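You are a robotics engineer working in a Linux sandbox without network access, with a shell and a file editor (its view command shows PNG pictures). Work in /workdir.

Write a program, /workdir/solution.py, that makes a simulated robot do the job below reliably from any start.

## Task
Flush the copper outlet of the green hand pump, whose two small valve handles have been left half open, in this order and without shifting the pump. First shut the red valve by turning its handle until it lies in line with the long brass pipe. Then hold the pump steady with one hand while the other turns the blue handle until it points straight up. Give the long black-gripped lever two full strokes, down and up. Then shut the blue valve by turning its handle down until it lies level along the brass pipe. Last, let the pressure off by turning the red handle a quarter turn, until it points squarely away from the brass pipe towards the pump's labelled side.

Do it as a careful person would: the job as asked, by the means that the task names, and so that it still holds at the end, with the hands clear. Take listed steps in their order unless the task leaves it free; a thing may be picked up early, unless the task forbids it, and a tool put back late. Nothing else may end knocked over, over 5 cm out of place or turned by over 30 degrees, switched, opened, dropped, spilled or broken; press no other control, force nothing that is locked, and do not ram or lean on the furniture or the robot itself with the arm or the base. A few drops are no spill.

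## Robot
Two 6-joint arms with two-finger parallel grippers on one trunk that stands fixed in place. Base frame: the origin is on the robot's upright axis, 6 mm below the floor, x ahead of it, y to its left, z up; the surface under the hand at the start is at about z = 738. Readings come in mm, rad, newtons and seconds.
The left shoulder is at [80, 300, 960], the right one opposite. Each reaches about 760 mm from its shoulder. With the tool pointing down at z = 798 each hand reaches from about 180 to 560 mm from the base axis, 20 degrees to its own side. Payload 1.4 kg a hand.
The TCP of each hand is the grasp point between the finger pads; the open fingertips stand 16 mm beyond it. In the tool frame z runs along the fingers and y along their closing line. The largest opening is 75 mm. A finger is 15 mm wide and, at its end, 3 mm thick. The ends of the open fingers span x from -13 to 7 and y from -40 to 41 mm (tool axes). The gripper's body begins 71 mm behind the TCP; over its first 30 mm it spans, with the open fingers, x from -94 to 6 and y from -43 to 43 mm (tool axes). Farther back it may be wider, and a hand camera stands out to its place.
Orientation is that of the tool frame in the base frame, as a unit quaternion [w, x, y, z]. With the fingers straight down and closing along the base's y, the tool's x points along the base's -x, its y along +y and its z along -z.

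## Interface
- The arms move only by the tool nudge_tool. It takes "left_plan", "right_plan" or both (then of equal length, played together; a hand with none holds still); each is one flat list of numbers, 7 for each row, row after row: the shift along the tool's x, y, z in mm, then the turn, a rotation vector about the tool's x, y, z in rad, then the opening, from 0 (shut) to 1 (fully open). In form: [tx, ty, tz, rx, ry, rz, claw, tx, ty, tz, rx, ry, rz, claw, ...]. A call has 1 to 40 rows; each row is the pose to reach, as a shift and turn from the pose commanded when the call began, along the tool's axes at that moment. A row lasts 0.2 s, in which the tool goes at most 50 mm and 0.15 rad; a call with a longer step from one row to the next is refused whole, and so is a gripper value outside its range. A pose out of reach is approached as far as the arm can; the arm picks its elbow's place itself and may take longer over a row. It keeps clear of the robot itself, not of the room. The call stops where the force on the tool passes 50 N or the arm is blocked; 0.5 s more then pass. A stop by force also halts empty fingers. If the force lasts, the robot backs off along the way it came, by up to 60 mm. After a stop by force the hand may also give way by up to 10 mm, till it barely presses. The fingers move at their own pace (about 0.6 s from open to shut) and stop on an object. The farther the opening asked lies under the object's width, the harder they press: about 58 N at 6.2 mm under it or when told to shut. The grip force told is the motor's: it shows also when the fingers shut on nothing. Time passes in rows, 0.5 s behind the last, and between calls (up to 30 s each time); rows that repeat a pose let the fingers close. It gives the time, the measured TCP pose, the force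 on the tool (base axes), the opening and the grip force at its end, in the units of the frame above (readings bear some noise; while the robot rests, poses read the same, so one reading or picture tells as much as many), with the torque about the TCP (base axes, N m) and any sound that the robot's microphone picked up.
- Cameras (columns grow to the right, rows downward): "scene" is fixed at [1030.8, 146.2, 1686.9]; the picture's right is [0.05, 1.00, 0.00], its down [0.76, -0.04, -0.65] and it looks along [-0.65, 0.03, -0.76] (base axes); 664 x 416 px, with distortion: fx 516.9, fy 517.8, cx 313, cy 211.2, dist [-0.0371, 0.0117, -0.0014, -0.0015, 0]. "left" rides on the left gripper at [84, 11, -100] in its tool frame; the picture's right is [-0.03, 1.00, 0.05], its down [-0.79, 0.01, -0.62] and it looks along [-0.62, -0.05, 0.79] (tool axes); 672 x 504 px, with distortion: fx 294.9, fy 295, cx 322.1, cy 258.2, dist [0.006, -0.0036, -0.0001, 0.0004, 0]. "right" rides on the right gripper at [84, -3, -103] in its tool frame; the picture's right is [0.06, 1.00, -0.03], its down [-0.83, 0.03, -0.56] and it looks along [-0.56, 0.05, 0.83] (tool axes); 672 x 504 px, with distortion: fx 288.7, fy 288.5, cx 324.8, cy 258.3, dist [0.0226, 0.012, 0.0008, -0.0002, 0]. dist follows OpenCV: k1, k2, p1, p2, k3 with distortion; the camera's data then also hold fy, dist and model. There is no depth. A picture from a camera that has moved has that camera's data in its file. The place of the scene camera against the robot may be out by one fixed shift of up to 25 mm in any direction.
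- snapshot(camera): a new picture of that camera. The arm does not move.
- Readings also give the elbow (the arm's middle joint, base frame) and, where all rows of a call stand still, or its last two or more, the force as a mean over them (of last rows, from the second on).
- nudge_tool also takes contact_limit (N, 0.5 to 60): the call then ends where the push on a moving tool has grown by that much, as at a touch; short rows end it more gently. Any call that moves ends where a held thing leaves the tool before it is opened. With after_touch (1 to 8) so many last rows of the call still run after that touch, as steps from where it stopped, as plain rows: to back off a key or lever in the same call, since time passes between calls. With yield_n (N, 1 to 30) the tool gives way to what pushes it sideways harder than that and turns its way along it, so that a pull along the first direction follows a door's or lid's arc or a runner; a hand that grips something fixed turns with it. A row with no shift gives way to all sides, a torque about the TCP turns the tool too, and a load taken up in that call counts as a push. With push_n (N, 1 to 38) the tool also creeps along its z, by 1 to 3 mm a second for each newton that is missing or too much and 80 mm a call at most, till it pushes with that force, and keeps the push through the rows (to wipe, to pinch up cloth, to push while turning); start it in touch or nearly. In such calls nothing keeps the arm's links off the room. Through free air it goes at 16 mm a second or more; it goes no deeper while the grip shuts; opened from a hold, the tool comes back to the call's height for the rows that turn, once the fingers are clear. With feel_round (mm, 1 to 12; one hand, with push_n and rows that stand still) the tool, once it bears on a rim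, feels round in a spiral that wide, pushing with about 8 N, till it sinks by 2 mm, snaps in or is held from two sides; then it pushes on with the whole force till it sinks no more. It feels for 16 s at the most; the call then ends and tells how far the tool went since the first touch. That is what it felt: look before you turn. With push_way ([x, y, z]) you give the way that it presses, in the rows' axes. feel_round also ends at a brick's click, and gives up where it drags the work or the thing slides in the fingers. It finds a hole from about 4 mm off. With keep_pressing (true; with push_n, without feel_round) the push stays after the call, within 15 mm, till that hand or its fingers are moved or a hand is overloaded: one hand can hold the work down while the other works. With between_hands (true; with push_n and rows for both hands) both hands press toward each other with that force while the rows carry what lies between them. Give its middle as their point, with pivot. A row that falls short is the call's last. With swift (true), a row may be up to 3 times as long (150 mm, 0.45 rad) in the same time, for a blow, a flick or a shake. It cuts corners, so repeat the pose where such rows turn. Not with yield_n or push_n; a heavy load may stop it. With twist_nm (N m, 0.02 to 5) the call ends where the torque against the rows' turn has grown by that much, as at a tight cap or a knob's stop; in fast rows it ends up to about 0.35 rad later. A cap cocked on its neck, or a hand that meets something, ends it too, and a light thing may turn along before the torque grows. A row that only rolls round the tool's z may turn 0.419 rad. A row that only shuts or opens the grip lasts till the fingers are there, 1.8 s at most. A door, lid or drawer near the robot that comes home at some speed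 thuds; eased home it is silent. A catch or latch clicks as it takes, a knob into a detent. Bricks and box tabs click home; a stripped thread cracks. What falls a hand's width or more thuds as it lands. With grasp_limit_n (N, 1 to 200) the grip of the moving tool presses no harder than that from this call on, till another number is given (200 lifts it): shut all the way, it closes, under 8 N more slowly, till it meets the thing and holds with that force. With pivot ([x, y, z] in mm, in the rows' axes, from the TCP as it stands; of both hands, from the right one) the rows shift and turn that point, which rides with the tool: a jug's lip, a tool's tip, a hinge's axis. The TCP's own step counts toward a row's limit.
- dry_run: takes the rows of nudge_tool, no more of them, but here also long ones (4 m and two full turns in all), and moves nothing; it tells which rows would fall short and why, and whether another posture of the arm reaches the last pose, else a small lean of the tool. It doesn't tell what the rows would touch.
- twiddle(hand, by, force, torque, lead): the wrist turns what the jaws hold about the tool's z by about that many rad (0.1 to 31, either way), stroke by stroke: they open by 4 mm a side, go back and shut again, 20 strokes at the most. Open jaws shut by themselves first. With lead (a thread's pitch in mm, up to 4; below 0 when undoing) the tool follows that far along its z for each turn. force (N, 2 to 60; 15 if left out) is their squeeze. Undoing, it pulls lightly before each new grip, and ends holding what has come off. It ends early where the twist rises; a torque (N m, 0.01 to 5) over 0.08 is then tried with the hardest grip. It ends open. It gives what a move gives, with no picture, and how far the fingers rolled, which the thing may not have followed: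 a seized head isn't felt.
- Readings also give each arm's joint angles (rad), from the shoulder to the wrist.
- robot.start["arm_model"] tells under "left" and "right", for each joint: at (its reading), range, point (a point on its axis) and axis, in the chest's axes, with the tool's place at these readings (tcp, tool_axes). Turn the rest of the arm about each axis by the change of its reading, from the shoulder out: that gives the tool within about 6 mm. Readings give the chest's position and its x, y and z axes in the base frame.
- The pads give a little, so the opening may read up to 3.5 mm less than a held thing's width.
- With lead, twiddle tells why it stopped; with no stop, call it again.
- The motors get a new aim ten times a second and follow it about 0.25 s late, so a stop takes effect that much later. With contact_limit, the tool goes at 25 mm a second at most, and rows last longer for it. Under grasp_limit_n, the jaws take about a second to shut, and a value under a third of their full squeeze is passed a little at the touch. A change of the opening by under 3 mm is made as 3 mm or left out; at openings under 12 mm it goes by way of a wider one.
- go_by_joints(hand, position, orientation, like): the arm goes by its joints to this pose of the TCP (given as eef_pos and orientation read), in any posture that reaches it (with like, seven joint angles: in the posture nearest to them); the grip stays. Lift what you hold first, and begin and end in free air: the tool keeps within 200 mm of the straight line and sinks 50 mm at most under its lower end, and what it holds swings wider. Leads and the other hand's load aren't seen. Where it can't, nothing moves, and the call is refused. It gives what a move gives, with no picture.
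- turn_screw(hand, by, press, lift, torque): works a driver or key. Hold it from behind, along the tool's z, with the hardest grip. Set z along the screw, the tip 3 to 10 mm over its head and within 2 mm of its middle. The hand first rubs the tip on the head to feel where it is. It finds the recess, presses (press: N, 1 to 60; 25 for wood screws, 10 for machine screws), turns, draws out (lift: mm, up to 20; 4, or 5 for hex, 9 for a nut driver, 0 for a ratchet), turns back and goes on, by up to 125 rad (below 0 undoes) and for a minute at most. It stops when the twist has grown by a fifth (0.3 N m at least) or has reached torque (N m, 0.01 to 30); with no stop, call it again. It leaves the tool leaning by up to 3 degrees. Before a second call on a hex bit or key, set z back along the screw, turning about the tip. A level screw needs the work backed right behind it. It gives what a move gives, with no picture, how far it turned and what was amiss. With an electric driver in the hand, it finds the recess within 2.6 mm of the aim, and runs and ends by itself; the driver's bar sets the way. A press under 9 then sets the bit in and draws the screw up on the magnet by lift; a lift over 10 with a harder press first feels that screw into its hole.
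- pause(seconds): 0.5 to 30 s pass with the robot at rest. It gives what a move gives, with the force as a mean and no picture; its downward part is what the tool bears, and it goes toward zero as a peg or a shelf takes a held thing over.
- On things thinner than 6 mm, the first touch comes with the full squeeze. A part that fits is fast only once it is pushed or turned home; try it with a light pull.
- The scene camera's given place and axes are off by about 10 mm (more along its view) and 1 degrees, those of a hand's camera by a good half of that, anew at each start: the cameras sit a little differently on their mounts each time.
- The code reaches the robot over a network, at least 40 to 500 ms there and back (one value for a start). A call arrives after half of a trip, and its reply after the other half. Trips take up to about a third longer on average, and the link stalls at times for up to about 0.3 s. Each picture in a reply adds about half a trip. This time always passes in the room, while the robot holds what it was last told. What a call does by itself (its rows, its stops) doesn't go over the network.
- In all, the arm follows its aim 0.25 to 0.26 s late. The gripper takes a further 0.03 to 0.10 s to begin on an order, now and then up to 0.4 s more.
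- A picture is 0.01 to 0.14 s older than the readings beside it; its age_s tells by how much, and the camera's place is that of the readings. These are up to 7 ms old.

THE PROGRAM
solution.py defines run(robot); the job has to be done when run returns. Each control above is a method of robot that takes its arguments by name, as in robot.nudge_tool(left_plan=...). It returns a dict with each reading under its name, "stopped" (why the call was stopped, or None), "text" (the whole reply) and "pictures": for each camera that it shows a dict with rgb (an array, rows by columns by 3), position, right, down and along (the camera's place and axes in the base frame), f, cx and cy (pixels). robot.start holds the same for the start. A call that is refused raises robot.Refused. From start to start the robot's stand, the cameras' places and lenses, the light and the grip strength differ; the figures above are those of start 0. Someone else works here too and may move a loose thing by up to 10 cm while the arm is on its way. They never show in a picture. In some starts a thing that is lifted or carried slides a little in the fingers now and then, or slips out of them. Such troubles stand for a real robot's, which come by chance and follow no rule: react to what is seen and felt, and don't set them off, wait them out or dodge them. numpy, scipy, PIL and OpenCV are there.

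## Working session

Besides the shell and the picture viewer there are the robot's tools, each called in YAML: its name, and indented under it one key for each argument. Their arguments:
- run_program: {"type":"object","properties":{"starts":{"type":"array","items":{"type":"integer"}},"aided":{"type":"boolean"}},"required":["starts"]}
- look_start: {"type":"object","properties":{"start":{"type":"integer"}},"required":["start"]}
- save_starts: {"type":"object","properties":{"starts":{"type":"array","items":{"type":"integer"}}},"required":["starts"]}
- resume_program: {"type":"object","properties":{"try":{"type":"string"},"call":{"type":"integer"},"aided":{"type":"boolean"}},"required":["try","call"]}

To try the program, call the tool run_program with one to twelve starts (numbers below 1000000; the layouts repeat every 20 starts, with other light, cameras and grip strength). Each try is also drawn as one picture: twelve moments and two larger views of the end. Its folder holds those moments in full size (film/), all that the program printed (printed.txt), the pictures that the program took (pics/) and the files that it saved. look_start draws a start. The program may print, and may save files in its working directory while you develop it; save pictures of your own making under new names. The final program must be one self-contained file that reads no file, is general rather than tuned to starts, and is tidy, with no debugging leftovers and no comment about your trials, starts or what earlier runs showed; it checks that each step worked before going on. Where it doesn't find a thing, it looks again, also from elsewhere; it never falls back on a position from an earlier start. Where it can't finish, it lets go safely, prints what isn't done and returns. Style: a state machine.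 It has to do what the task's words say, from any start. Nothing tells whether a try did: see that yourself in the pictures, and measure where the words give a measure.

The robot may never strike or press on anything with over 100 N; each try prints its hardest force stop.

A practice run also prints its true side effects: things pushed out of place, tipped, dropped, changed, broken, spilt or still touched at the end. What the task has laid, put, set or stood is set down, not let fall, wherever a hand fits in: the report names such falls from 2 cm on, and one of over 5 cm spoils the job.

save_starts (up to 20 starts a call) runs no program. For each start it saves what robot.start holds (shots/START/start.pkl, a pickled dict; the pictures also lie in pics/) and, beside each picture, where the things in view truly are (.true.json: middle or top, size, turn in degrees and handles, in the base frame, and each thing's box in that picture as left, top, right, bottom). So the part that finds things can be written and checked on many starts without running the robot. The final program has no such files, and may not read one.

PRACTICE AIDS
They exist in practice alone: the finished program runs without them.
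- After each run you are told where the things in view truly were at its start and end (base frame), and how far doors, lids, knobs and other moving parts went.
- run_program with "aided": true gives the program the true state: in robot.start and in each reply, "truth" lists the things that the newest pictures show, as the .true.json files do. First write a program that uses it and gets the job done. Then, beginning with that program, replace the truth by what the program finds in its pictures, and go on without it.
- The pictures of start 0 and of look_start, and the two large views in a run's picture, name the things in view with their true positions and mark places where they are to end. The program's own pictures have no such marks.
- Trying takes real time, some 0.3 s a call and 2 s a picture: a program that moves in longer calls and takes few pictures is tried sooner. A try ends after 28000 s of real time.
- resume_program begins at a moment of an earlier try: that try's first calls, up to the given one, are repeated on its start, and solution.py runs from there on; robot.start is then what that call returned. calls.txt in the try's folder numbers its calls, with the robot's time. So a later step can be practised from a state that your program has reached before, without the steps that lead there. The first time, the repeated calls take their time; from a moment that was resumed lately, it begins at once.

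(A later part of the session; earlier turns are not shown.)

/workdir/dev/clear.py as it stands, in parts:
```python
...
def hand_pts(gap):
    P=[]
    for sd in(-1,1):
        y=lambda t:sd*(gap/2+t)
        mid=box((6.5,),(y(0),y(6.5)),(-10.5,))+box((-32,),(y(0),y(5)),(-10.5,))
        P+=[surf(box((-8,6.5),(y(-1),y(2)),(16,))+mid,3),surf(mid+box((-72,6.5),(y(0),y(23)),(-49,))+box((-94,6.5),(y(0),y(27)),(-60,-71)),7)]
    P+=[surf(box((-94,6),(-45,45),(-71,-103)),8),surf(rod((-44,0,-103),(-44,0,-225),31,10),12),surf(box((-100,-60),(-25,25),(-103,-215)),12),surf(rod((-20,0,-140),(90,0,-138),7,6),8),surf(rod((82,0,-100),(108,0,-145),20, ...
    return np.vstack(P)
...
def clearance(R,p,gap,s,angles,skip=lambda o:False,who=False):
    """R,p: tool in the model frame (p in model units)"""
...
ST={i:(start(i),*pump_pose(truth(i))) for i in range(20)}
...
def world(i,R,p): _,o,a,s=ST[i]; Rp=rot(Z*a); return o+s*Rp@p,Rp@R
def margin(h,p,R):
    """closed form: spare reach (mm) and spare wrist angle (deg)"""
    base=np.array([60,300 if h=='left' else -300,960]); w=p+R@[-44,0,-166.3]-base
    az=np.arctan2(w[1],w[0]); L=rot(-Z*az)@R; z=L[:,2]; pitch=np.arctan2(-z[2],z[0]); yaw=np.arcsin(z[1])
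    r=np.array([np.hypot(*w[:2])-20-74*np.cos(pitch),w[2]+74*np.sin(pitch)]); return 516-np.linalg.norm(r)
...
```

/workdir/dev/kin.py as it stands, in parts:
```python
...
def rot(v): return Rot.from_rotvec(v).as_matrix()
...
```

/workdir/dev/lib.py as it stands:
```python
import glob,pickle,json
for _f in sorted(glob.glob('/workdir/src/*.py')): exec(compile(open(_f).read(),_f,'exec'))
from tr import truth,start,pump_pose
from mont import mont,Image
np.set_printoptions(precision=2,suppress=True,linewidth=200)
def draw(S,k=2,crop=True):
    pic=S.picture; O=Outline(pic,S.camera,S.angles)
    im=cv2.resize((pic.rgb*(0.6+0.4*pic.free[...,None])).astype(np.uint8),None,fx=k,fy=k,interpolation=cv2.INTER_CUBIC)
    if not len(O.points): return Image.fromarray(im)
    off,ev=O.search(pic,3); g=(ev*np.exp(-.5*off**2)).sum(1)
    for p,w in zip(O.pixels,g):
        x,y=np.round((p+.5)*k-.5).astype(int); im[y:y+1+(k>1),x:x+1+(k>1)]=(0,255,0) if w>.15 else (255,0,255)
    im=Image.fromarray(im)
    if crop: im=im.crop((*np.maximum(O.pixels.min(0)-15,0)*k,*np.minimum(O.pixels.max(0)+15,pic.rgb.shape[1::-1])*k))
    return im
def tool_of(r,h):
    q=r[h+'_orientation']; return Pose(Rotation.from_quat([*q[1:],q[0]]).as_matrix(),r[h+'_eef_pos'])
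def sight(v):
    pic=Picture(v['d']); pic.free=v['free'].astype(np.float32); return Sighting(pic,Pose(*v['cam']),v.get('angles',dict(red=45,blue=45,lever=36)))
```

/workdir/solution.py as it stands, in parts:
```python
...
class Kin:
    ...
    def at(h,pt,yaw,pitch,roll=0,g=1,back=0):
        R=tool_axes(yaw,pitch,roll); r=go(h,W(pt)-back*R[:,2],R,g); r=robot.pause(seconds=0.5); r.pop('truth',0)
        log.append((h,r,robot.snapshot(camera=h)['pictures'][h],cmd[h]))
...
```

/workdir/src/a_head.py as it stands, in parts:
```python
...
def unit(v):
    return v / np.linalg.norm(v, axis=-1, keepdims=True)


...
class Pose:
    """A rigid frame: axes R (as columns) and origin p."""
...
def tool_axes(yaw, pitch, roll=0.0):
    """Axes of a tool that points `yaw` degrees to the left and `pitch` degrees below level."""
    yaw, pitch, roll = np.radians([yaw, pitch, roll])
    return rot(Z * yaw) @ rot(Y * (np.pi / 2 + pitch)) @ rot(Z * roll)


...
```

```bash
cd /workdir/dev; sed -i 's/rod((82,0,-100),(108,0,-145),20,8)/rod((88,0,-118),(106,0,-148),19,8)/' clear.py; cat > lev.py <<'E'
from clear import *
import itertools
def grip(r,yaw,pitch,side,skew=0,depth=4):
    z=tool_axes(yaw,pitch)[:,2]; x=side*unit(Y-z[1]*z); R=np.c_[x,np.cross(z,x),z]@rot(Z*np.radians(skew))
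    return Pose(R,np.array([40,160-r,205.])+R@[4,0,-depth])
if __name__=='__main__':
  out=[]
  for h,yaws in(('left',range(-50,21,10)),('right',range(-10,61,10))):
    for r,yaw,pitch,side in itertools.product((215,230,250,275,300),yaws,range(5,50,6),(1,-1)):
      G=grip(r,yaw,pitch,side); poses=[HINGES['lever'].at(t)@G for t in(0,37)]
      m=np.array([[margin(h,*world(i,P.R,P.p)) for P in poses] for i in range(20)])
      if (m[:,0]>0).sum()<2: continue
      c=[clearance(G.R,G.p,24,s,dict(red=0,blue=90,lever=0),lambda o:o.joint=='lever',True) for s in(.93,1.06)]
      out.append((h,r,yaw,pitch,side,c,m))
  for i in range(20):
    k=int(ST[i][3]>1); txt=[]
    for h in HANDS:
      ok=[o for o in out if o[0]==h and o[6][i].min()>8]
      if ok: o=max(ok,key=lambda o:o[5][k][0]); txt+=[*o[:5],o[5][k],o[6][i].round()]
    print(i,*txt)
  best=-9
  for o in sorted(out,key=lambda o:-o[6].min()):
    if o[5][0][0]>best and o[6].min()>-15: print(*o[:6],o[6].min(0).round()); best=o[5][0][0]
E
python3 lev.py | sed 's/np.float64//g' | tr -s ' '
```

```text
0 left 215 0 47 -1 ((30.4), 'brass[-48. -30. 175.]') [46. 50.]
1 left 215 -30 29 -1 ((17.9), 'brass[-48. -30. 175.]') [10. 31.] right 300 0 5 1 ((9.0), 'brass[ -48. -110. 192.]') [110. 8.]
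2 left 215 0 47 -1 ((30.4), 'brass[-48. -30. 175.]') [12. 34.] right 300 0 5 1 ((6.3), 'steel[ -48. -157. 140.]') [74. 14.]
3 left 215 0 47 -1 ((30.4), 'brass[-48. -30. 175.]') [12. 30.]
4 left 215 -20 35 -1 ((22.6), 'brass[-48. -30. 175.]') [11. 30.] right 300 10 11 1 ((18.0), 'blue[ -71. -147. 173.]') [153. 17.]
5 left 215 -20 35 -1 ((22.6), 'brass[-48. -30. 175.]') [10. 20.] right 300 10 5 1 ((12.3), 'steel[ -48. -157. 140.]') [148. 16.]
6 left 215 -20 41 -1 ((26.2), 'piston[ 40. 105. 212.]') [21. 44.] right 300 0 5 1 ((6.3), 'steel[ -48. -157. 140.]') [79. 9.]
7 left 215 -20 41 -1 ((26.2), 'piston[ 40. 105. 212.]') [24. 46.] right 300 10 11 1 ((14.1), 'steel[ -48. -157. 140.]') [107. 12.]
8 left 215 0 29 -1 ((15.2), 'brass[-48. -30. 175.]') [16. 22.] right 300 0 5 1 ((6.3), 'steel[ -48. -157. 140.]') [92. 15.]
9 left 215 0 35 -1 ((19.9), 'brass[-48. -30. 175.]') [10. 29.] right 300 10 11 1 ((14.1), 'steel[ -48. -157. 140.]') [90. 16.]
10 left 215 -30 47 -1 ((28.6), 'piston[ 40. 105. 212.]') [ 8. 30.] right 300 -10 5 1 ((-5.4), 'steel[ -48. -110. 172.]') [132. 18.]
11 left 215 -30 29 -1 ((17.9), 'brass[-48. -30. 175.]') [17. 29.] right 300 -10 5 1 ((-5.4), 'steel[ -48. -110. 172.]') [125. 13.]
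12 left 215 -20 35 -1 ((22.6), 'brass[-48. -30. 175.]') [ 8. 22.] right 300 10 5 1 ((12.3), 'steel[ -48. -157. 140.]') [146. 14.]
13 left 215 10 35 -1 ((20.8), 'blue[ -71. -147. 173.]') [10. 19.] right 300 10 11 1 ((14.1), 'steel[ -48. -157. 140.]') [112. 19.]
14 left 215 -20 41 -1 ((27.6), 'brass[-48. -30. 175.]') [10. 12.]
15 left 215 0 47 -1 ((30.4), 'brass[-48. -30. 175.]') [76. 90.] right 300 0 5 1 ((6.3), 'steel[ -48. -157. 140.]') [78. 18.]
16 left 215 -20 41 -1 ((27.6), 'brass[-48. -30. 175.]') [11. 20.] right 300 0 5 1 ((9.0), 'brass[ -48. -110. 192.]') [145. 13.]
17 left 215 0 29 -1 ((18.7), 'brass[-48. -30. 175.]') [17. 15.] right 300 0 5 1 ((9.0), 'brass[ -48. -110. 192.]') [132. 11.]
18 left 215 0 35 -1 ((19.9), 'brass[-48. -30. 175.]') [12. 22.] right 300 10 11 1 ((14.1), 'steel[ -48. -157. 140.]') [111. 12.]
19 left 215 0 47 -1 ((30.4), 'brass[-48. -30. 175.]') [14. 16.]
left 215 -10 5 -1 [((-6.8), 'brass[-48. -30. 175.]'), ((-4.0), 'brass[-48. -30. 175.]')] [55. 60.]
left 215 -40 5 1 [((-5.8), 'brass[-48. -30. 175.]'), ((-6.6), 'brass[-48. -30. 175.]')] [54. 57.]
left 230 -10 5 -1 [((-4.4), 'brass[-48. -30. 175.]'), ((-4.9), 'brass[-48. -30. 175.]')] [50. 52.]
left 230 -20 5 -1 [((-2.7), 'brass[-48. -30. 162.]'), ((-6.8), 'brass[-48. -30. 175.]')] [45. 51.]
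left 215 -10 17 -1 [((-1.2), 'brass[-48. -30. 175.]'), ((1.6), 'brass[-48. -30. 175.]')] [42. 47.]
left 215 -20 17 -1 [((-0.8), 'brass[-48. -30. 175.]'), ((2.3), 'brass[-48. -30. 175.]')] [39. 47.]
left 215 -40 17 1 [((3.3), 'brass[-48. -30. 175.]'), ((6.0), 'brass[-48. -30. 175.]')] [36. 50.]
left 215 -20 23 -1 [((6.6), 'brass[-48. -30. 175.]'), ((9.8), 'brass[-48. -30. 175.]')] [28. 39.]
left 215 -10 23 -1 [((6.8), 'brass[-48. -30. 175.]'), ((9.6), 'brass[-48. -30. 175.]')] [27. 36.]
left 215 0 23 -1 [((8.7), 'brass[-48. -30. 175.]'), ((11.8), 'brass[-48. -30. 175.]')] [18. 23.]
left 215 -20 29 -1 [((13.9), 'brass[-48. -30. 175.]'), ((16.9), 'brass[-48. -30. 175.]')] [13. 28.]
left 215 0 29 -1 [((15.2), 'brass[-48. -30. 175.]'), ((18.7), 'brass[-48. -30. 175.]')] [1. 7.]
left 215 -20 35 -1 [((18.4), 'brass[-48. -30. 175.]'), ((22.6), 'brass[-48. -30. 175.]')] [-5. 11.]
left 215 -10 35 -1 [((18.7), 'brass[-48. -30. 175.]'), ((22.6), 'brass[-48. -30. 175.]')] [-9. 4.]
left 230 -30 35 -1 [((20.4), 'brass[-48. -30. 175.]'), ((21.2), 'brass[-48. -30. 175.]')] [-14. 6.]
```

```bash
cd /workdir && ls -la . src dev runs && cat src/a_head.py src/b_model.py
```

```text
.:
total 44
drwxr-xr-x  8 agent agent 4096 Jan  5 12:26 .
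drwxr-xr-x 22 root  root  4096 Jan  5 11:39 ..
drwxr-xr-x  2 agent agent 4096 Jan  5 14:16 dev
drwxr-xr-x  2 agent agent 4096 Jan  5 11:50 pics
drwxr-xr-x  8 agent agent 4096 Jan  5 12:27 runs
drwxr-xr-x 22 agent agent 4096 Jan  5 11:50 shots
-rw-r--r--  1 agent agent 4786 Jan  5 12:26 solution.py
drwxr-xr-x  2 agent agent 4096 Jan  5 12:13 src
drwxr-xr-x  3 agent agent 4096 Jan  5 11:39 start0

dev:
total 102148
drwxr-xr-x 2 agent agent     4096 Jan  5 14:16 .
drwxr-xr-x 8 agent agent     4096 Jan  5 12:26 ..
-rw-r--r-- 1 agent agent      442 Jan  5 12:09 cams2.pkl
-rw-r--r-- 1 agent agent     2471 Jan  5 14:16 clear.py
-rw-r--r-- 1 agent agent      518 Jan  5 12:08 crop.py
-rw-r--r-- 1 agent agent     1158 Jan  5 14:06 err.py
-rw-r--r-- 1 agent agent       45 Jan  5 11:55 ex1.py
-rw-r--r-- 1 agent agent      615 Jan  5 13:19 fing.py
-rw-r--r-- 1 agent agent     1345 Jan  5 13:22 fing2.py
-rw-r--r-- 1 agent agent     2895 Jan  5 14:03 fing3.py
-rw-r--r-- 1 agent agent     1297 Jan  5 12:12 hand1.py
-rw-r--r-- 1 agent agent     1836 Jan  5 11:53 kin.py
-rw-r--r-- 1 agent agent     1190 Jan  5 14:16 lev.py
-rw-r--r-- 1 agent agent     1137 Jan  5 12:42 lib.py
-rw-r--r-- 1 agent agent      507 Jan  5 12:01 mont.py
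-rw-r--r-- 1 agent agent     6773 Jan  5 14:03 mounts.pkl
-rw-r--r-- 1 agent agent     2440 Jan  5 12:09 pick.py
-rw-r--r-- 1 agent agent 12199220 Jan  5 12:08 sfm.pkl
-rw-r--r-- 1 agent agent     2723 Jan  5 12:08 sfm.py
-rw-r--r-- 1 agent agent     1659 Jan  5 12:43 shape.py
-rw-r--r-- 1 agent agent      732 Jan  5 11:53 t1.py
-rw-r--r-- 1 agent agent      726 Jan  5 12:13 t2.py
-rw-r--r-- 1 agent agent     1186 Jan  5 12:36 t3.py
-rw-r--r-- 1 agent agent     1040 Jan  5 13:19 tank.py
-rw-r--r-- 1 agent agent     1234 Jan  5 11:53 tr.py
-rw-r--r-- 1 agent agent      937 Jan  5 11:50 tr2.py
-rw-r--r-- 1 agent agent 92289952 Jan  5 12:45 views.pkl

runs:
total 32
drwxr-xr-x 8 agent agent 4096 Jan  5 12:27 .
drwxr-xr-x 8 agent agent 4096 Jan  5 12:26 ..
drwxr-xr-x 4 agent agent 4096 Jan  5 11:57 002_start0
drwxr-xr-x 4 agent agent 4096 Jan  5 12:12 003_start0
drwxr-xr-x 4 agent agent 4096 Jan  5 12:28 004_start10
drwxr-xr-x 4 agent agent 4096 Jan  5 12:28 004_start17
drwxr-xr-x 4 agent agent 4096 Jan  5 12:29 004_start4
drwxr-xr-x 4 agent agent 4096 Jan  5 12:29 004_start9

src:
total 36
drwxr-xr-x 2 agent agent  4096 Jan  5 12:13 .
drwxr-xr-x 8 agent agent  4096 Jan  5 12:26 ..
-rw-r--r-- 1 agent agent  4549 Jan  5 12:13 a_head.py
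-rw-r--r-- 1 agent agent  2726 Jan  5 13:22 b_model.py
-rw-r--r-- 1 agent agent 14922 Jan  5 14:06 c_vision.py
import cv2
import numpy as np
from scipy.optimize import least_squares
from scipy.spatial import ConvexHull
from scipy.spatial.transform import Rotation

X, Y, Z = np.eye(3)
HANDS = ("left", "right")


class Trouble(Exception):
    """A step could not be done; the text says why."""


# ---------------------------------------------------------------- geometry

def unit(v):
    return v / np.linalg.norm(v, axis=-1, keepdims=True)


def rot(vector):
    return Rotation.from_rotvec(vector).as_matrix()


def rotvec(matrix):
    return Rotation.from_matrix(matrix).as_rotvec()


class Pose:
    """A rigid frame: axes R (as columns) and origin p."""

    def __init__(self, R=None, p=(0, 0, 0)):
        self.R = np.eye(3) if R is None else R
        self.p = np.array(p, float)

    def __matmul__(self, other):
        return Pose(self.R @ other.R, self(other.p))

    def __call__(self, points):
        return np.asarray(points, float) @ self.R.T + self.p

    def inv(self):
        return Pose(self.R.T, -self.p @ self.R)

    def shifted(self, shift):
        return Pose(self.R, self.p + shift)

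    def turned(self, vector, about):
        R = rot(vector)
        return Pose(R @ self.R, about + R @ (self.p - about))

    def toward(self, other, share):
        turn = rotvec(other.R @ self.R.T)
        return Pose(rot(share * turn) @ self.R, self.p + share * (other.p - self.p))


def tool_axes(yaw, pitch, roll=0.0):
    """Axes of a tool that points `yaw` degrees to the left and `pitch` degrees below level."""
    yaw, pitch, roll = np.radians([yaw, pitch, roll])
    return rot(Z * yaw) @ rot(Y * (np.pi / 2 + pitch)) @ rot(Z * roll)


class Solid:
    """A convex body of one material; `joint` names the hinge that it turns with."""

    def __init__(self, corners, material, joint=None):
        self.corners, self.material, self.joint = np.array(corners, float), material, joint
        hull = ConvexHull(self.corners)
        self.planes = np.unique(hull.equations.round(6), axis=0)
        edges = []
        for face, neighbours in enumerate(hull.neighbors):
            for k, other in enumerate(neighbours):
                normals = hull.equations[[face, other], :3]
                if face < other and normals[0] @ normals[1] < 0.9999:
                    a, b = self.corners[np.delete(hull.simplices[face], k)]
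                    count = int(np.ceil(np.linalg.norm(b - a) / (1.5 if joint else 3.0)))
                    edges += [[a + (b - a) * (i + 0.5) / count, (b - a) / count, *normals]
                              for i in range(count)]
        self.edges = np.array(edges)    # per piece of edge: middle, length vector, both face normals
        self.middle = self.corners.mean(0)
        self.radius = np.linalg.norm(self.corners - self.middle, axis=1).max()

    def outline(self, eye):
        """The pieces of edge that form the body's outline as seen from `eye`."""
        facing = np.einsum("nk,nfk->nf", eye - self.edges[:, 0], self.edges[:, 2:])
        return self.edges[facing[:, 0] * facing[:, 1] < 0]

    def hit(self, eye, rays):
        """How far each unit ray from `eye` goes until it meets the body (inf for a miss)."""
        depth = np.full(len(rays), np.inf)
        to_middle = self.middle - eye
        near = to_middle @ to_middle - (rays @ to_middle) ** 2 < self.radius ** 2
        slope = rays[near] @ self.planes[:, :3].T + 1e-12
        reach = -(self.planes[:, :3] @ eye + self.planes[:, 3]) / slope
        enter = np.where(slope < 0, reach, 0).max(1, initial=0)
        leave = np.where(slope > 0, reach, np.inf).min(1, initial=np.inf)
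        depth[near] = np.where(enter < leave, enter, np.inf)
        return depth

    def distance(self, points):
        """A lower bound of each point's distance from the body."""
        return (points @ self.planes[:, :3].T + self.planes[:, 3]).max(1)


def box(xs, ys, zs):
    return [(x, y, z) for x in xs for y in ys for z in zs]


def rod(a, b, radius, sides=20):
    a, b = np.array(a, float), np.array(b, float)
    u = unit(np.cross(b - a, Z if abs(unit(b - a)[2]) < 0.5 else X))
    v = np.cross(unit(b - a), u)
    turns = np.arange(sides) * 2 * np.pi / sides
    ring = radius * (np.outer(np.cos(turns), u) + np.outer(np.sin(turns), v))
    return np.vstack([a + ring, b + ring])


def tub(half_x, half_y, radius, bottom, top):
    return np.vstack([rod((x, y, bottom), (x, y, top), radius)
                      for x in (radius - half_x, half_x - radius)
                      for y in (radius - half_y, half_y - radius)])


# ---------------------------------------------------------------- the pump's shape
# Model frame: origin under the tank's middle, -x out of the labelled side, y along the brass
# pipe towards the gauge, z up. Lengths are proportions; the real size is measured.

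class Hinge:
    """A turning part. Its angle is in degrees; at 0 it points along -y."""

    def __init__(self, pivot, axis, travel):
        self.pivot, self.axis, self.travel = np.array(pivot, float), axis, travel

    def at(self, angle):
        return Pose().turned(self.axis * np.radians(angle), self.pivot)


HINGES = {"red": Hinge((-48, 40, 171), -Z, 90.0),
          "blue": Hinge((-71, -110, 173), -X, 90.0),
          "lever": Hinge((40, 160, 205), -X, 36.0)}

PUMP = [
    Solid(np.vstack([tub(75, 171.5, 25, 4, 5), tub(79, 176, 29, 118, 119)]), "green"),
    Solid(tub(82, 179.5, 32, 118.5, 122.5), "green"),
    Solid(box((-83.3, -82), (-85.4, 85.4), (33.6, 78)), "white"),
    Solid(box((-83.3, -82), (-85, 85), (78, 95)), "black"),
    Solid(rod((-48, -150, 146), (-48, 128, 146), 7.5), "brass"),
    *[Solid(box((-48 - h, -48 + h), (y - h, y + h), (146 - h, 146 + h)), "brass")
      for y, h in ((128, 11), (40, 11), (-30, 11), (-70, 10), (-110, 11))],
    Solid(rod((-48, -70, 146), (0, -70, 146), 8.5), "brass"),
    Solid(rod((-48, 105, 146), (40, 105, 146), 7.5), "brass"),
    Solid(rod((-48, -30, 157), (-48, -30, 167), 12), "brass"),
    Solid(rod((-48, -30, 167), (-48, -30, 182.5), 15.3), "brass"),
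    Solid(rod((-48, 40, 115), (-48, 40, 135), 3.2), "copper"),
    Solid(rod((-48, -110, 157), (-48, -110, 187), 11), "steel"),
    Solid(rod((-48, -110, 187), (-48, -110, 196), 11.8), "brass"),
    Solid(rod((-48, -110, 196), (-48, -110, 250), 6.8), "copper"),
    Solid(box((-58, -38), (-164, -150), (123, 157)), "steel"),
    Solid(rod((-48, 128, 157), (-48, 128, 181), 7.5), "brass"),
    Solid(rod((-61, 128, 205), (-36, 128, 205), 25, 48), "steel"),
    *[Solid(rod((x, y, 122.5), (x, y, 126.3), 4.1, 10), "steel")
      for x, y in ((-65.5, 158), (-70, 80), (-66, -153), (66, -153), (70, 80))],
    Solid(rod((40, 105, 123), (40, 105, 176), 14), "brass"),
    Solid(box((30, 50), (150, 170), (123, 215)), "steel"),
    Solid(box((-54, -42), (-5, 25), (168, 173.5)), "red", "red"),
    Solid(box((-54, -42), (25, 46), (169.5, 171.5)), "steel", "red"),
    Solid(box((-73.7, -68.5), (-169, -125.5), (167, 179)), "blue", "blue"),
    Solid(box((-71.2, -69.5), (-125.5, -104), (167, 179)), "steel", "blue"),
    Solid(box((37.5, 42.5), (-40, 160), (195.5, 214.5)), "steel", "lever"),
    Solid(rod((40, -40, 205), (40, -150, 205), 11.8), "black", "lever"),
    Solid(rod((40, -37, 205), (40, -42, 205), 14.5), "black", "lever"),
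]
```

```bash
cd /workdir && cat src/c_vision.py
```

```text
# ---------------------------------------------------------------- seeing the pump

MATERIALS = ("green", "brass", "copper", "red", "blue", "white", "steel", "black")
HUES = {"green": (172, 38, 0.06), "brass": (50, 17, 0.25), "copper": (24, 16, 0.25),
        "red": (0, 14, 0.35), "blue": (222, 20, 0.3)}     # hue, its spread, least saturation


def ramp(value, low, high):
    return np.clip((value - low) / (high - low), 0, 1)


def sample(image, pixels):
    """Bilinear values of `image` at an array of (column, row) pairs."""
    flat = pixels.reshape(-1, 2).astype(np.float32)
    padded = np.resize(flat, (-(-len(flat) // 1024), 1024, 2))
    values = cv2.remap(image, padded, None, cv2.INTER_LINEAR)
    return values.reshape(-1, *image.shape[2:])[:len(flat)].reshape(*pixels.shape[:-1], *image.shape[2:])


def hand_solids(gap):
    """The fingers and the gripper's body in the tool frame."""
    fingers = []
    for side in (-1, 1):
        pad, tip, root = (side * (gap / 2 + t) for t in (0, 3, 22))
        fingers.append(Solid(box((-8, 6), (pad, tip), (16,)) + box((-85, 6), (pad, root), (-58, -71)), "hand"))
    return fingers + [Solid(box((-94, 6), (-45, 45), (-103, -66)), "hand")]


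class Picture:
    """One camera picture, with how much each pixel looks like each of the pump's materials."""

    def __init__(self, data):
        self.rgb = np.asarray(data["rgb"])
        self.focal = np.array([data["f"], data.get("fy", data["f"])])
        self.centre = np.array([data["cx"], data["cy"]])
        self.dist = np.array(data.get("dist", np.zeros(5)), float)
        axes = np.array([data["right"], data["down"], data["along"]]).T
        self.pose = Pose(Rotation.from_matrix(axes).as_matrix(), data["position"])
        self.free = np.zeros(self.rgb.shape[:2], np.float32)
        self.free[3:-3, 3:-3] = 1
        self.smooth = cv2.GaussianBlur(self.rgb.astype(np.float32), (0, 0), 0.6)
        self.looks = self._classify()

    def _classify(self):
        log = np.log(self.smooth + 10)
        light = log.mean(2)
        tint = log - light[..., None]
        usable = tint[(light > np.median(light)) & (self.rgb.max(2) < 250)]
        cast = np.zeros(3, np.float32)
        for spread in (0.3, 0.15, 0.1):
            greys = usable[np.linalg.norm(usable - cast, axis=1) < spread]
            cast = np.median(greys, axis=0) if len(greys) > 200 else cast
        r, g, b = np.moveaxis(tint - cast, 2, 0)
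        u, v = r - (g + b) / 2, (g - b) * 0.866
        hue, saturation = np.degrees(np.arctan2(v, u)), np.hypot(u, v)
        looks = {name: np.exp(-0.5 * (((hue - middle + 180) % 360 - 180) / spread) ** 4)
                 * ramp(saturation, 0.5 * least, 1.7 * least) for name, (middle, spread, least) in HUES.items()}
        grey = ramp(-saturation, -0.5, -0.25)
        light = light - np.percentile(light, 85)
        looks["white"] = grey * ramp(light, -1.7, -0.9)
        looks["steel"] = grey * ramp(light, -1.8, -1.0)
        looks["black"] = grey * ramp(-light, 0.6, 1.1)
        return np.stack([looks[name] for name in MATERIALS]).astype(np.float32)

    def project(self, points):
        """Pixels of points given in the camera's frame."""
        xy = np.clip(points[..., :2] / np.maximum(points[..., 2:], 1.0), -2, 2)
        x, y = xy[..., 0], xy[..., 1]
        k1, k2, p1, p2, k3 = self.dist
        r2 = x * x + y * y
        lens = np.minimum(r2, 2.5)
        gain = 1 + lens * (k1 + lens * (k2 + lens * k3))
        bent = np.stack([x * gain + 2 * p1 * x * y + p2 * (r2 + 2 * x * x),
                         y * gain + p1 * (r2 + 2 * y * y) + 2 * p2 * x * y], -1)
        return bent * self.focal + self.centre

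    def hide(self, points, margin):
        """Leave out the part of the picture that a convex body (camera frame) covers."""
        hull = cv2.convexHull(self.project(points).astype(np.int32))
        cv2.fillConvexPoly(self.free, hull, 0)
        cv2.polylines(self.free, [hull], True, 0, 2 * margin)

    def look(self, materials, pixels):
        """How much the pixels of each row look like that row's material."""
        height, width = self.free.shape
        inside = np.clip(pixels, 0, (width - 1, height - 1))
        inside[..., 1] += (materials * height).reshape(-1, *[1] * (pixels.ndim - 2))
        return sample(self.looks.reshape(-1, width), inside)


class Outline:
    """The borders between materials that a camera at `camera` (model frame) should see."""

    def __init__(self, picture, camera, angles):
        poses = [HINGES[s.joint].at(angles[s.joint]) if s.joint else Pose() for s in PUMP]
        points, spans, sides, owners = [], [], [], []
        for index, (solid, pose) in enumerate(zip(PUMP, poses)):
            eye = pose.inv()(camera.p)
            edges = solid.outline(eye)
            side = unit(np.cross(edges[:, 1], edges[:, 0] - eye))
            side *= np.sign(((edges[:, 0] - solid.middle) * side).sum(1))[:, None]
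            points.append(pose(edges[:, 0]))
            spans.append(edges[:, 1] @ pose.R.T)
            sides.append(side @ pose.R.T)
            owners.append(np.full(len(edges), index))
        points, spans, sides, owners = map(np.concatenate, (points, spans, sides, owners))
        step = sides * np.linalg.norm(points - camera.p, axis=1)[:, None] / picture.focal[0]
        rays = unit(np.vstack([points + k * step for k in (-1.5, -0.2, 0.5, 2.5)]) - camera.p)
        depths = np.array([s.hit(p.inv()(camera.p), rays @ p.R) for s, p in zip(PUMP, poses)])
        first = np.where(np.isfinite(depths.min(0)), depths.argmin(0), -1).reshape(4, -1)
        material = np.array([MATERIALS.index(s.material) for s in PUMP] + [-1])[first]
        to_camera = camera.inv()
        pixels = picture.project(to_camera(points))
        keep = ((first[1] == owners) & (material[0] == material[1]) & (material[2] != material[1])
                & (material[3] != material[1]) & (sample(picture.free, pixels) > 0.99))
        self.points, self.owners, self.pixels = points[keep], owners[keep], pixels[keep]
        self.inner, self.outer = material[1, keep], material[3, keep]
        self.joints = np.array([s.joint or "" for s in PUMP])[self.owners]
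        along = picture.project(to_camera(self.points + spans[keep])) - self.pixels
        outward = picture.project(to_camera(self.points + step[keep])) - self.pixels
        self.weights = np.minimum(np.linalg.norm(along, axis=1) / 3, 1)
        self.normals = unit(along[:, ::-1] * (1, -1) + 1e-9)
        self.normals *= np.sign((self.normals * outward).sum(1))[:, None]

    def search(self, picture, reach):
        """For each border point, the evidence of such a border at offsets along its normal."""
        offsets = np.arange(-reach - 2, reach + 2.01, 0.5)
        pixels = self.pixels[:, None] + offsets[:, None] * self.normals[:, None]
        colours = sample(picture.smooth, pixels)
        own = picture.look(self.inner, pixels)
        other = picture.look(np.maximum(self.outer, 0), pixels)
        change = colours[:, 5:-3] - colours[:, 3:-5] + 0.5 * (colours[:, 6:-2] - colours[:, 2:-6])
        brighter = change.mean(2)
        tinted = np.linalg.norm(change - brighter[..., None], axis=2)
        contrast = np.hypot(brighter, 1.5 * tinted)
        known = (self.outer >= 0)[:, None]
        coloured = (self.inner < len(HUES))[:, None]
        fitting = own[:, :-8] * np.where(known, 0.25 + 0.75 * other[:, 8:], 1)
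        fitting *= np.where(coloured, 1 - 0.9 * own[:, 8:], 1)
        fitting *= np.where((self.inner == MATERIALS.index("white"))[:, None], brighter < 0, 1)
        fitting *= np.where((self.inner == MATERIALS.index("black"))[:, None], brighter > 0, 1)
        before, here, after = contrast[:, :-2], contrast[:, 1:-1], contrast[:, 2:]
        peak = (here > before) & (here >= after) & (sample(picture.free, pixels[:, 5:-5]) > 0.99)
        fine = 0.25 * (after - before) / np.maximum(2 * here - before - after, 1e-6)
        faint = 0.15 * (colours[:, 5:-5].mean(2) + 15)
        evidence = peak * fitting[:, 1:-1] * here ** 2 / (here ** 2 + faint ** 2)
        return offsets[5:-5] + np.clip(fine, -0.25, 0.25), evidence


class Sighting:
    """The camera's pose in the model frame and the hinges' angles, fitted to one picture."""

    def __init__(self, picture, camera, angles):
        self.picture, self.camera, self.angles = picture, camera, dict(angles)
        self.match, self.support, self.information = 0.0, 0.0, np.zeros((6, 6))

    def refine(self, blurs=(8, 5, 3, 2, 1.2, 0.8)):
        for blur in blurs:
            outline = Outline(self.picture, self.camera, self.angles)
            if len(outline.points) < 30:
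                self.match = self.support = 0.0
                break
            offsets, evidence = outline.search(self.picture, np.ceil(2.5 * blur + 1))
            self._settle(outline, offsets, evidence, blur)
        return self

    def _settle(self, outline, offsets, evidence, blur):
        """Move the camera and the hinges until the outline lies on the borders found."""
        picture, points, normals = self.picture, outline.points.copy(), outline.normals
        damping = np.diag([0.02] * 3 + [1500] * 3 + [100] * 3) * blur ** 2 / 4
        for _ in range(8):
            local = self.camera.inv()(points)
            pixels = picture.project(local)
            errors = offsets - ((pixels - outline.pixels) * normals).sum(1)[:, None]
            shares = evidence * np.exp(-0.5 * (errors / blur) ** 2)
            total = shares.sum(1)
            error = (shares * errors).sum(1) / (total + 1e-9)
            weight = outline.weights * total / (total + 0.15)
            slope = np.stack([((picture.project(local + 0.1 * axis) - pixels) * normals).sum(1) * 10
                              for axis in (X, Y, Z)], 1) @ self.camera.R.T
            turning = [(outline.joints == name) * (np.cross(h.axis, points - h.pivot) * slope).sum(1)
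                       for name, h in HINGES.items()]
            jacobian = np.column_stack([-slope, np.cross(slope, points - self.camera.p), *turning])
            normal = jacobian.T @ (weight[:, None] * jacobian)
            step = np.linalg.solve(normal + damping, jacobian.T @ (weight * error))
            self.camera = Pose(rot(step[3:6]) @ self.camera.R, self.camera.p + step[:3])
            for (name, hinge), turn in zip(HINGES.items(), np.degrees(step[6:])):
                self.angles[name] += turn
                points[outline.joints == name] = hinge.at(turn)(points[outline.joints == name])
        fixed = outline.joints == ""
        self.support = weight[fixed].sum()
        self.match = self.support / max(outline.weights[fixed].sum(), 1)
        self.information = jacobian[fixed, :6].T @ (weight[fixed, None] * jacobian[fixed, :6])
        self.dbg = outline, error, weight, slope, points


def surface_points(eye, angles, rng):
    """Points of the pump seen from `eye`, with their materials and weights for a match by area."""
    poses = [HINGES[s.joint].at(angles[s.joint]) if s.joint else Pose() for s in PUMP]
    aims = [rng.uniform((-110, -215, -25), (110, 215, 150), (900, 3))]
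    aims += [pose(rng.uniform(s.corners.min(0), s.corners.max(0), (16, 3))) for s, pose in zip(PUMP, poses)]
    aims = np.vstack(aims)
    rays = unit(aims - eye)
    depths = np.array([s.hit(p.inv()(eye), rays @ p.R) for s, p in zip(PUMP, poses)])
    met = np.isfinite(depths.min(0))
    names = np.array([s.material for s in PUMP])[depths.argmin(0)]
    points = np.where(met[:, None], eye + rays * np.where(met, depths.min(0), 0)[:, None], aims)
    groups = [(~met, "green", -0.8, 120)]
    groups += [(met & (names == name), name, weight, count) for name, weight, count in (
        ("green", 1.0, 130), ("white", 0.3, 30), ("brass", 0.8, 80), ("red", 0.15, 10), ("blue", 0.25, 10))]
    groups.append((met & (names == "white"), "green", -0.3, 30))
    chosen = [np.flatnonzero(mask)[rng.permutation(mask.sum())[:count]] for mask, _, _, count in groups]
    materials = np.concatenate([np.full(len(c), MATERIALS.index(g[1])) for c, g in zip(chosen, groups)])
    weights = np.concatenate([np.full(len(c), g[2] / max(len(c), 1)) for c, g in zip(chosen, groups)])
    return points[np.concatenate(chosen)], materials, weights


def search_by_area(picture, camera, angles, shift, turn, rng):
    """Look within about `shift` (mm) and `turn` (degrees) of `camera` for the best colour match."""
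    spread = np.array([shift] * 3 + [np.radians(turn)] * 3)
    mean, covariance, eye = np.zeros(6), np.diag(spread ** 2), camera.p
    for count in (3000, 1200, 800, 600, 600, 400, 400, 400):
        points, materials, weights = surface_points(eye, angles, rng)
        tries = rng.multivariate_normal(mean, covariance, count)
        local = (points - (camera.p + tries[:, None, :3])) @ (rot(tries[:, 3:]) @ camera.R)
        pixels = picture.project(local.swapaxes(0, 1).astype(np.float32))
        scores = weights @ ((picture.look(materials, pixels) - 0.3) * sample(picture.free, pixels))
        scores -= 0.004 * ((tries / spread) ** 2).sum(1)
        best = tries[np.argsort(-scores)[:24]]
        mean, covariance = best[:12].mean(0), 1.2 * np.cov(best.T) + 0.04 * covariance
        eye = camera.p + mean[:3]
    return Pose(rot(mean[3:]) @ camera.R, eye)


FINGER_RIM = np.array([(6.5, 22.7, -49), (6.5, 6.5, -10.5), (6.5, 1.8, 16.1), (6.5, -1.2, 14.8),
                       (-6.7, -1.4, 12.5), (-50.9, 1.7, -35)])     # a finger's outline, from its pad


def find_mount(pictures, mount, gap):
    """Correct the camera's place on the hand by where the open fingers show in its pictures."""
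    pieces = [(a + (b - a) * t, unit(b - a)) for a, b in zip(FINGER_RIM, FINGER_RIM[1:])
              for t in np.linspace(0.1, 0.9, 4 + int(np.linalg.norm(b - a) / 4))]
    rim = np.array(pieces) + ((0, gap / 2, 0), (0, 0, 0))
    rim = np.vstack([rim, rim * (1, -1, 1)])
    points, lens = mount.inv()(rim[:, 0]), pictures[0]
    along = lens.project(points + rim[:, 1] @ mount.R) - lens.project(points)
    normals = unit(along[:, ::-1] * (1, -1))
    shift = np.zeros(3)
    for span, step, blur in ((18, 1.0, 1.5), (2, 0.2, 0.5)):
        line = np.arange(-span, span + 0.01, step)
        shifts = shift + np.stack(np.meshgrid(line, line, line[::2] * (1 if span > 5 else 2)), -1).reshape(-1, 3)
        pixels = lens.project(points - shifts[:, None])
        scores = np.zeros(len(shifts))
        for picture in pictures:
            image = cv2.GaussianBlur(picture.smooth, (0, 0), blur)
            change = sample(image, pixels + normals) - sample(image, pixels - normals)
            contrast = np.linalg.norm(change + 2 * (change - change.mean(2, keepdims=True)), axis=2)
            scores += (contrast / (contrast + 40)).mean(1) / len(pictures)
        shift = shifts[np.argmax(scores - 5e-5 * (shifts ** 2).sum(1))]
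    return mount.shifted(mount.R @ shift), scores.max()
```

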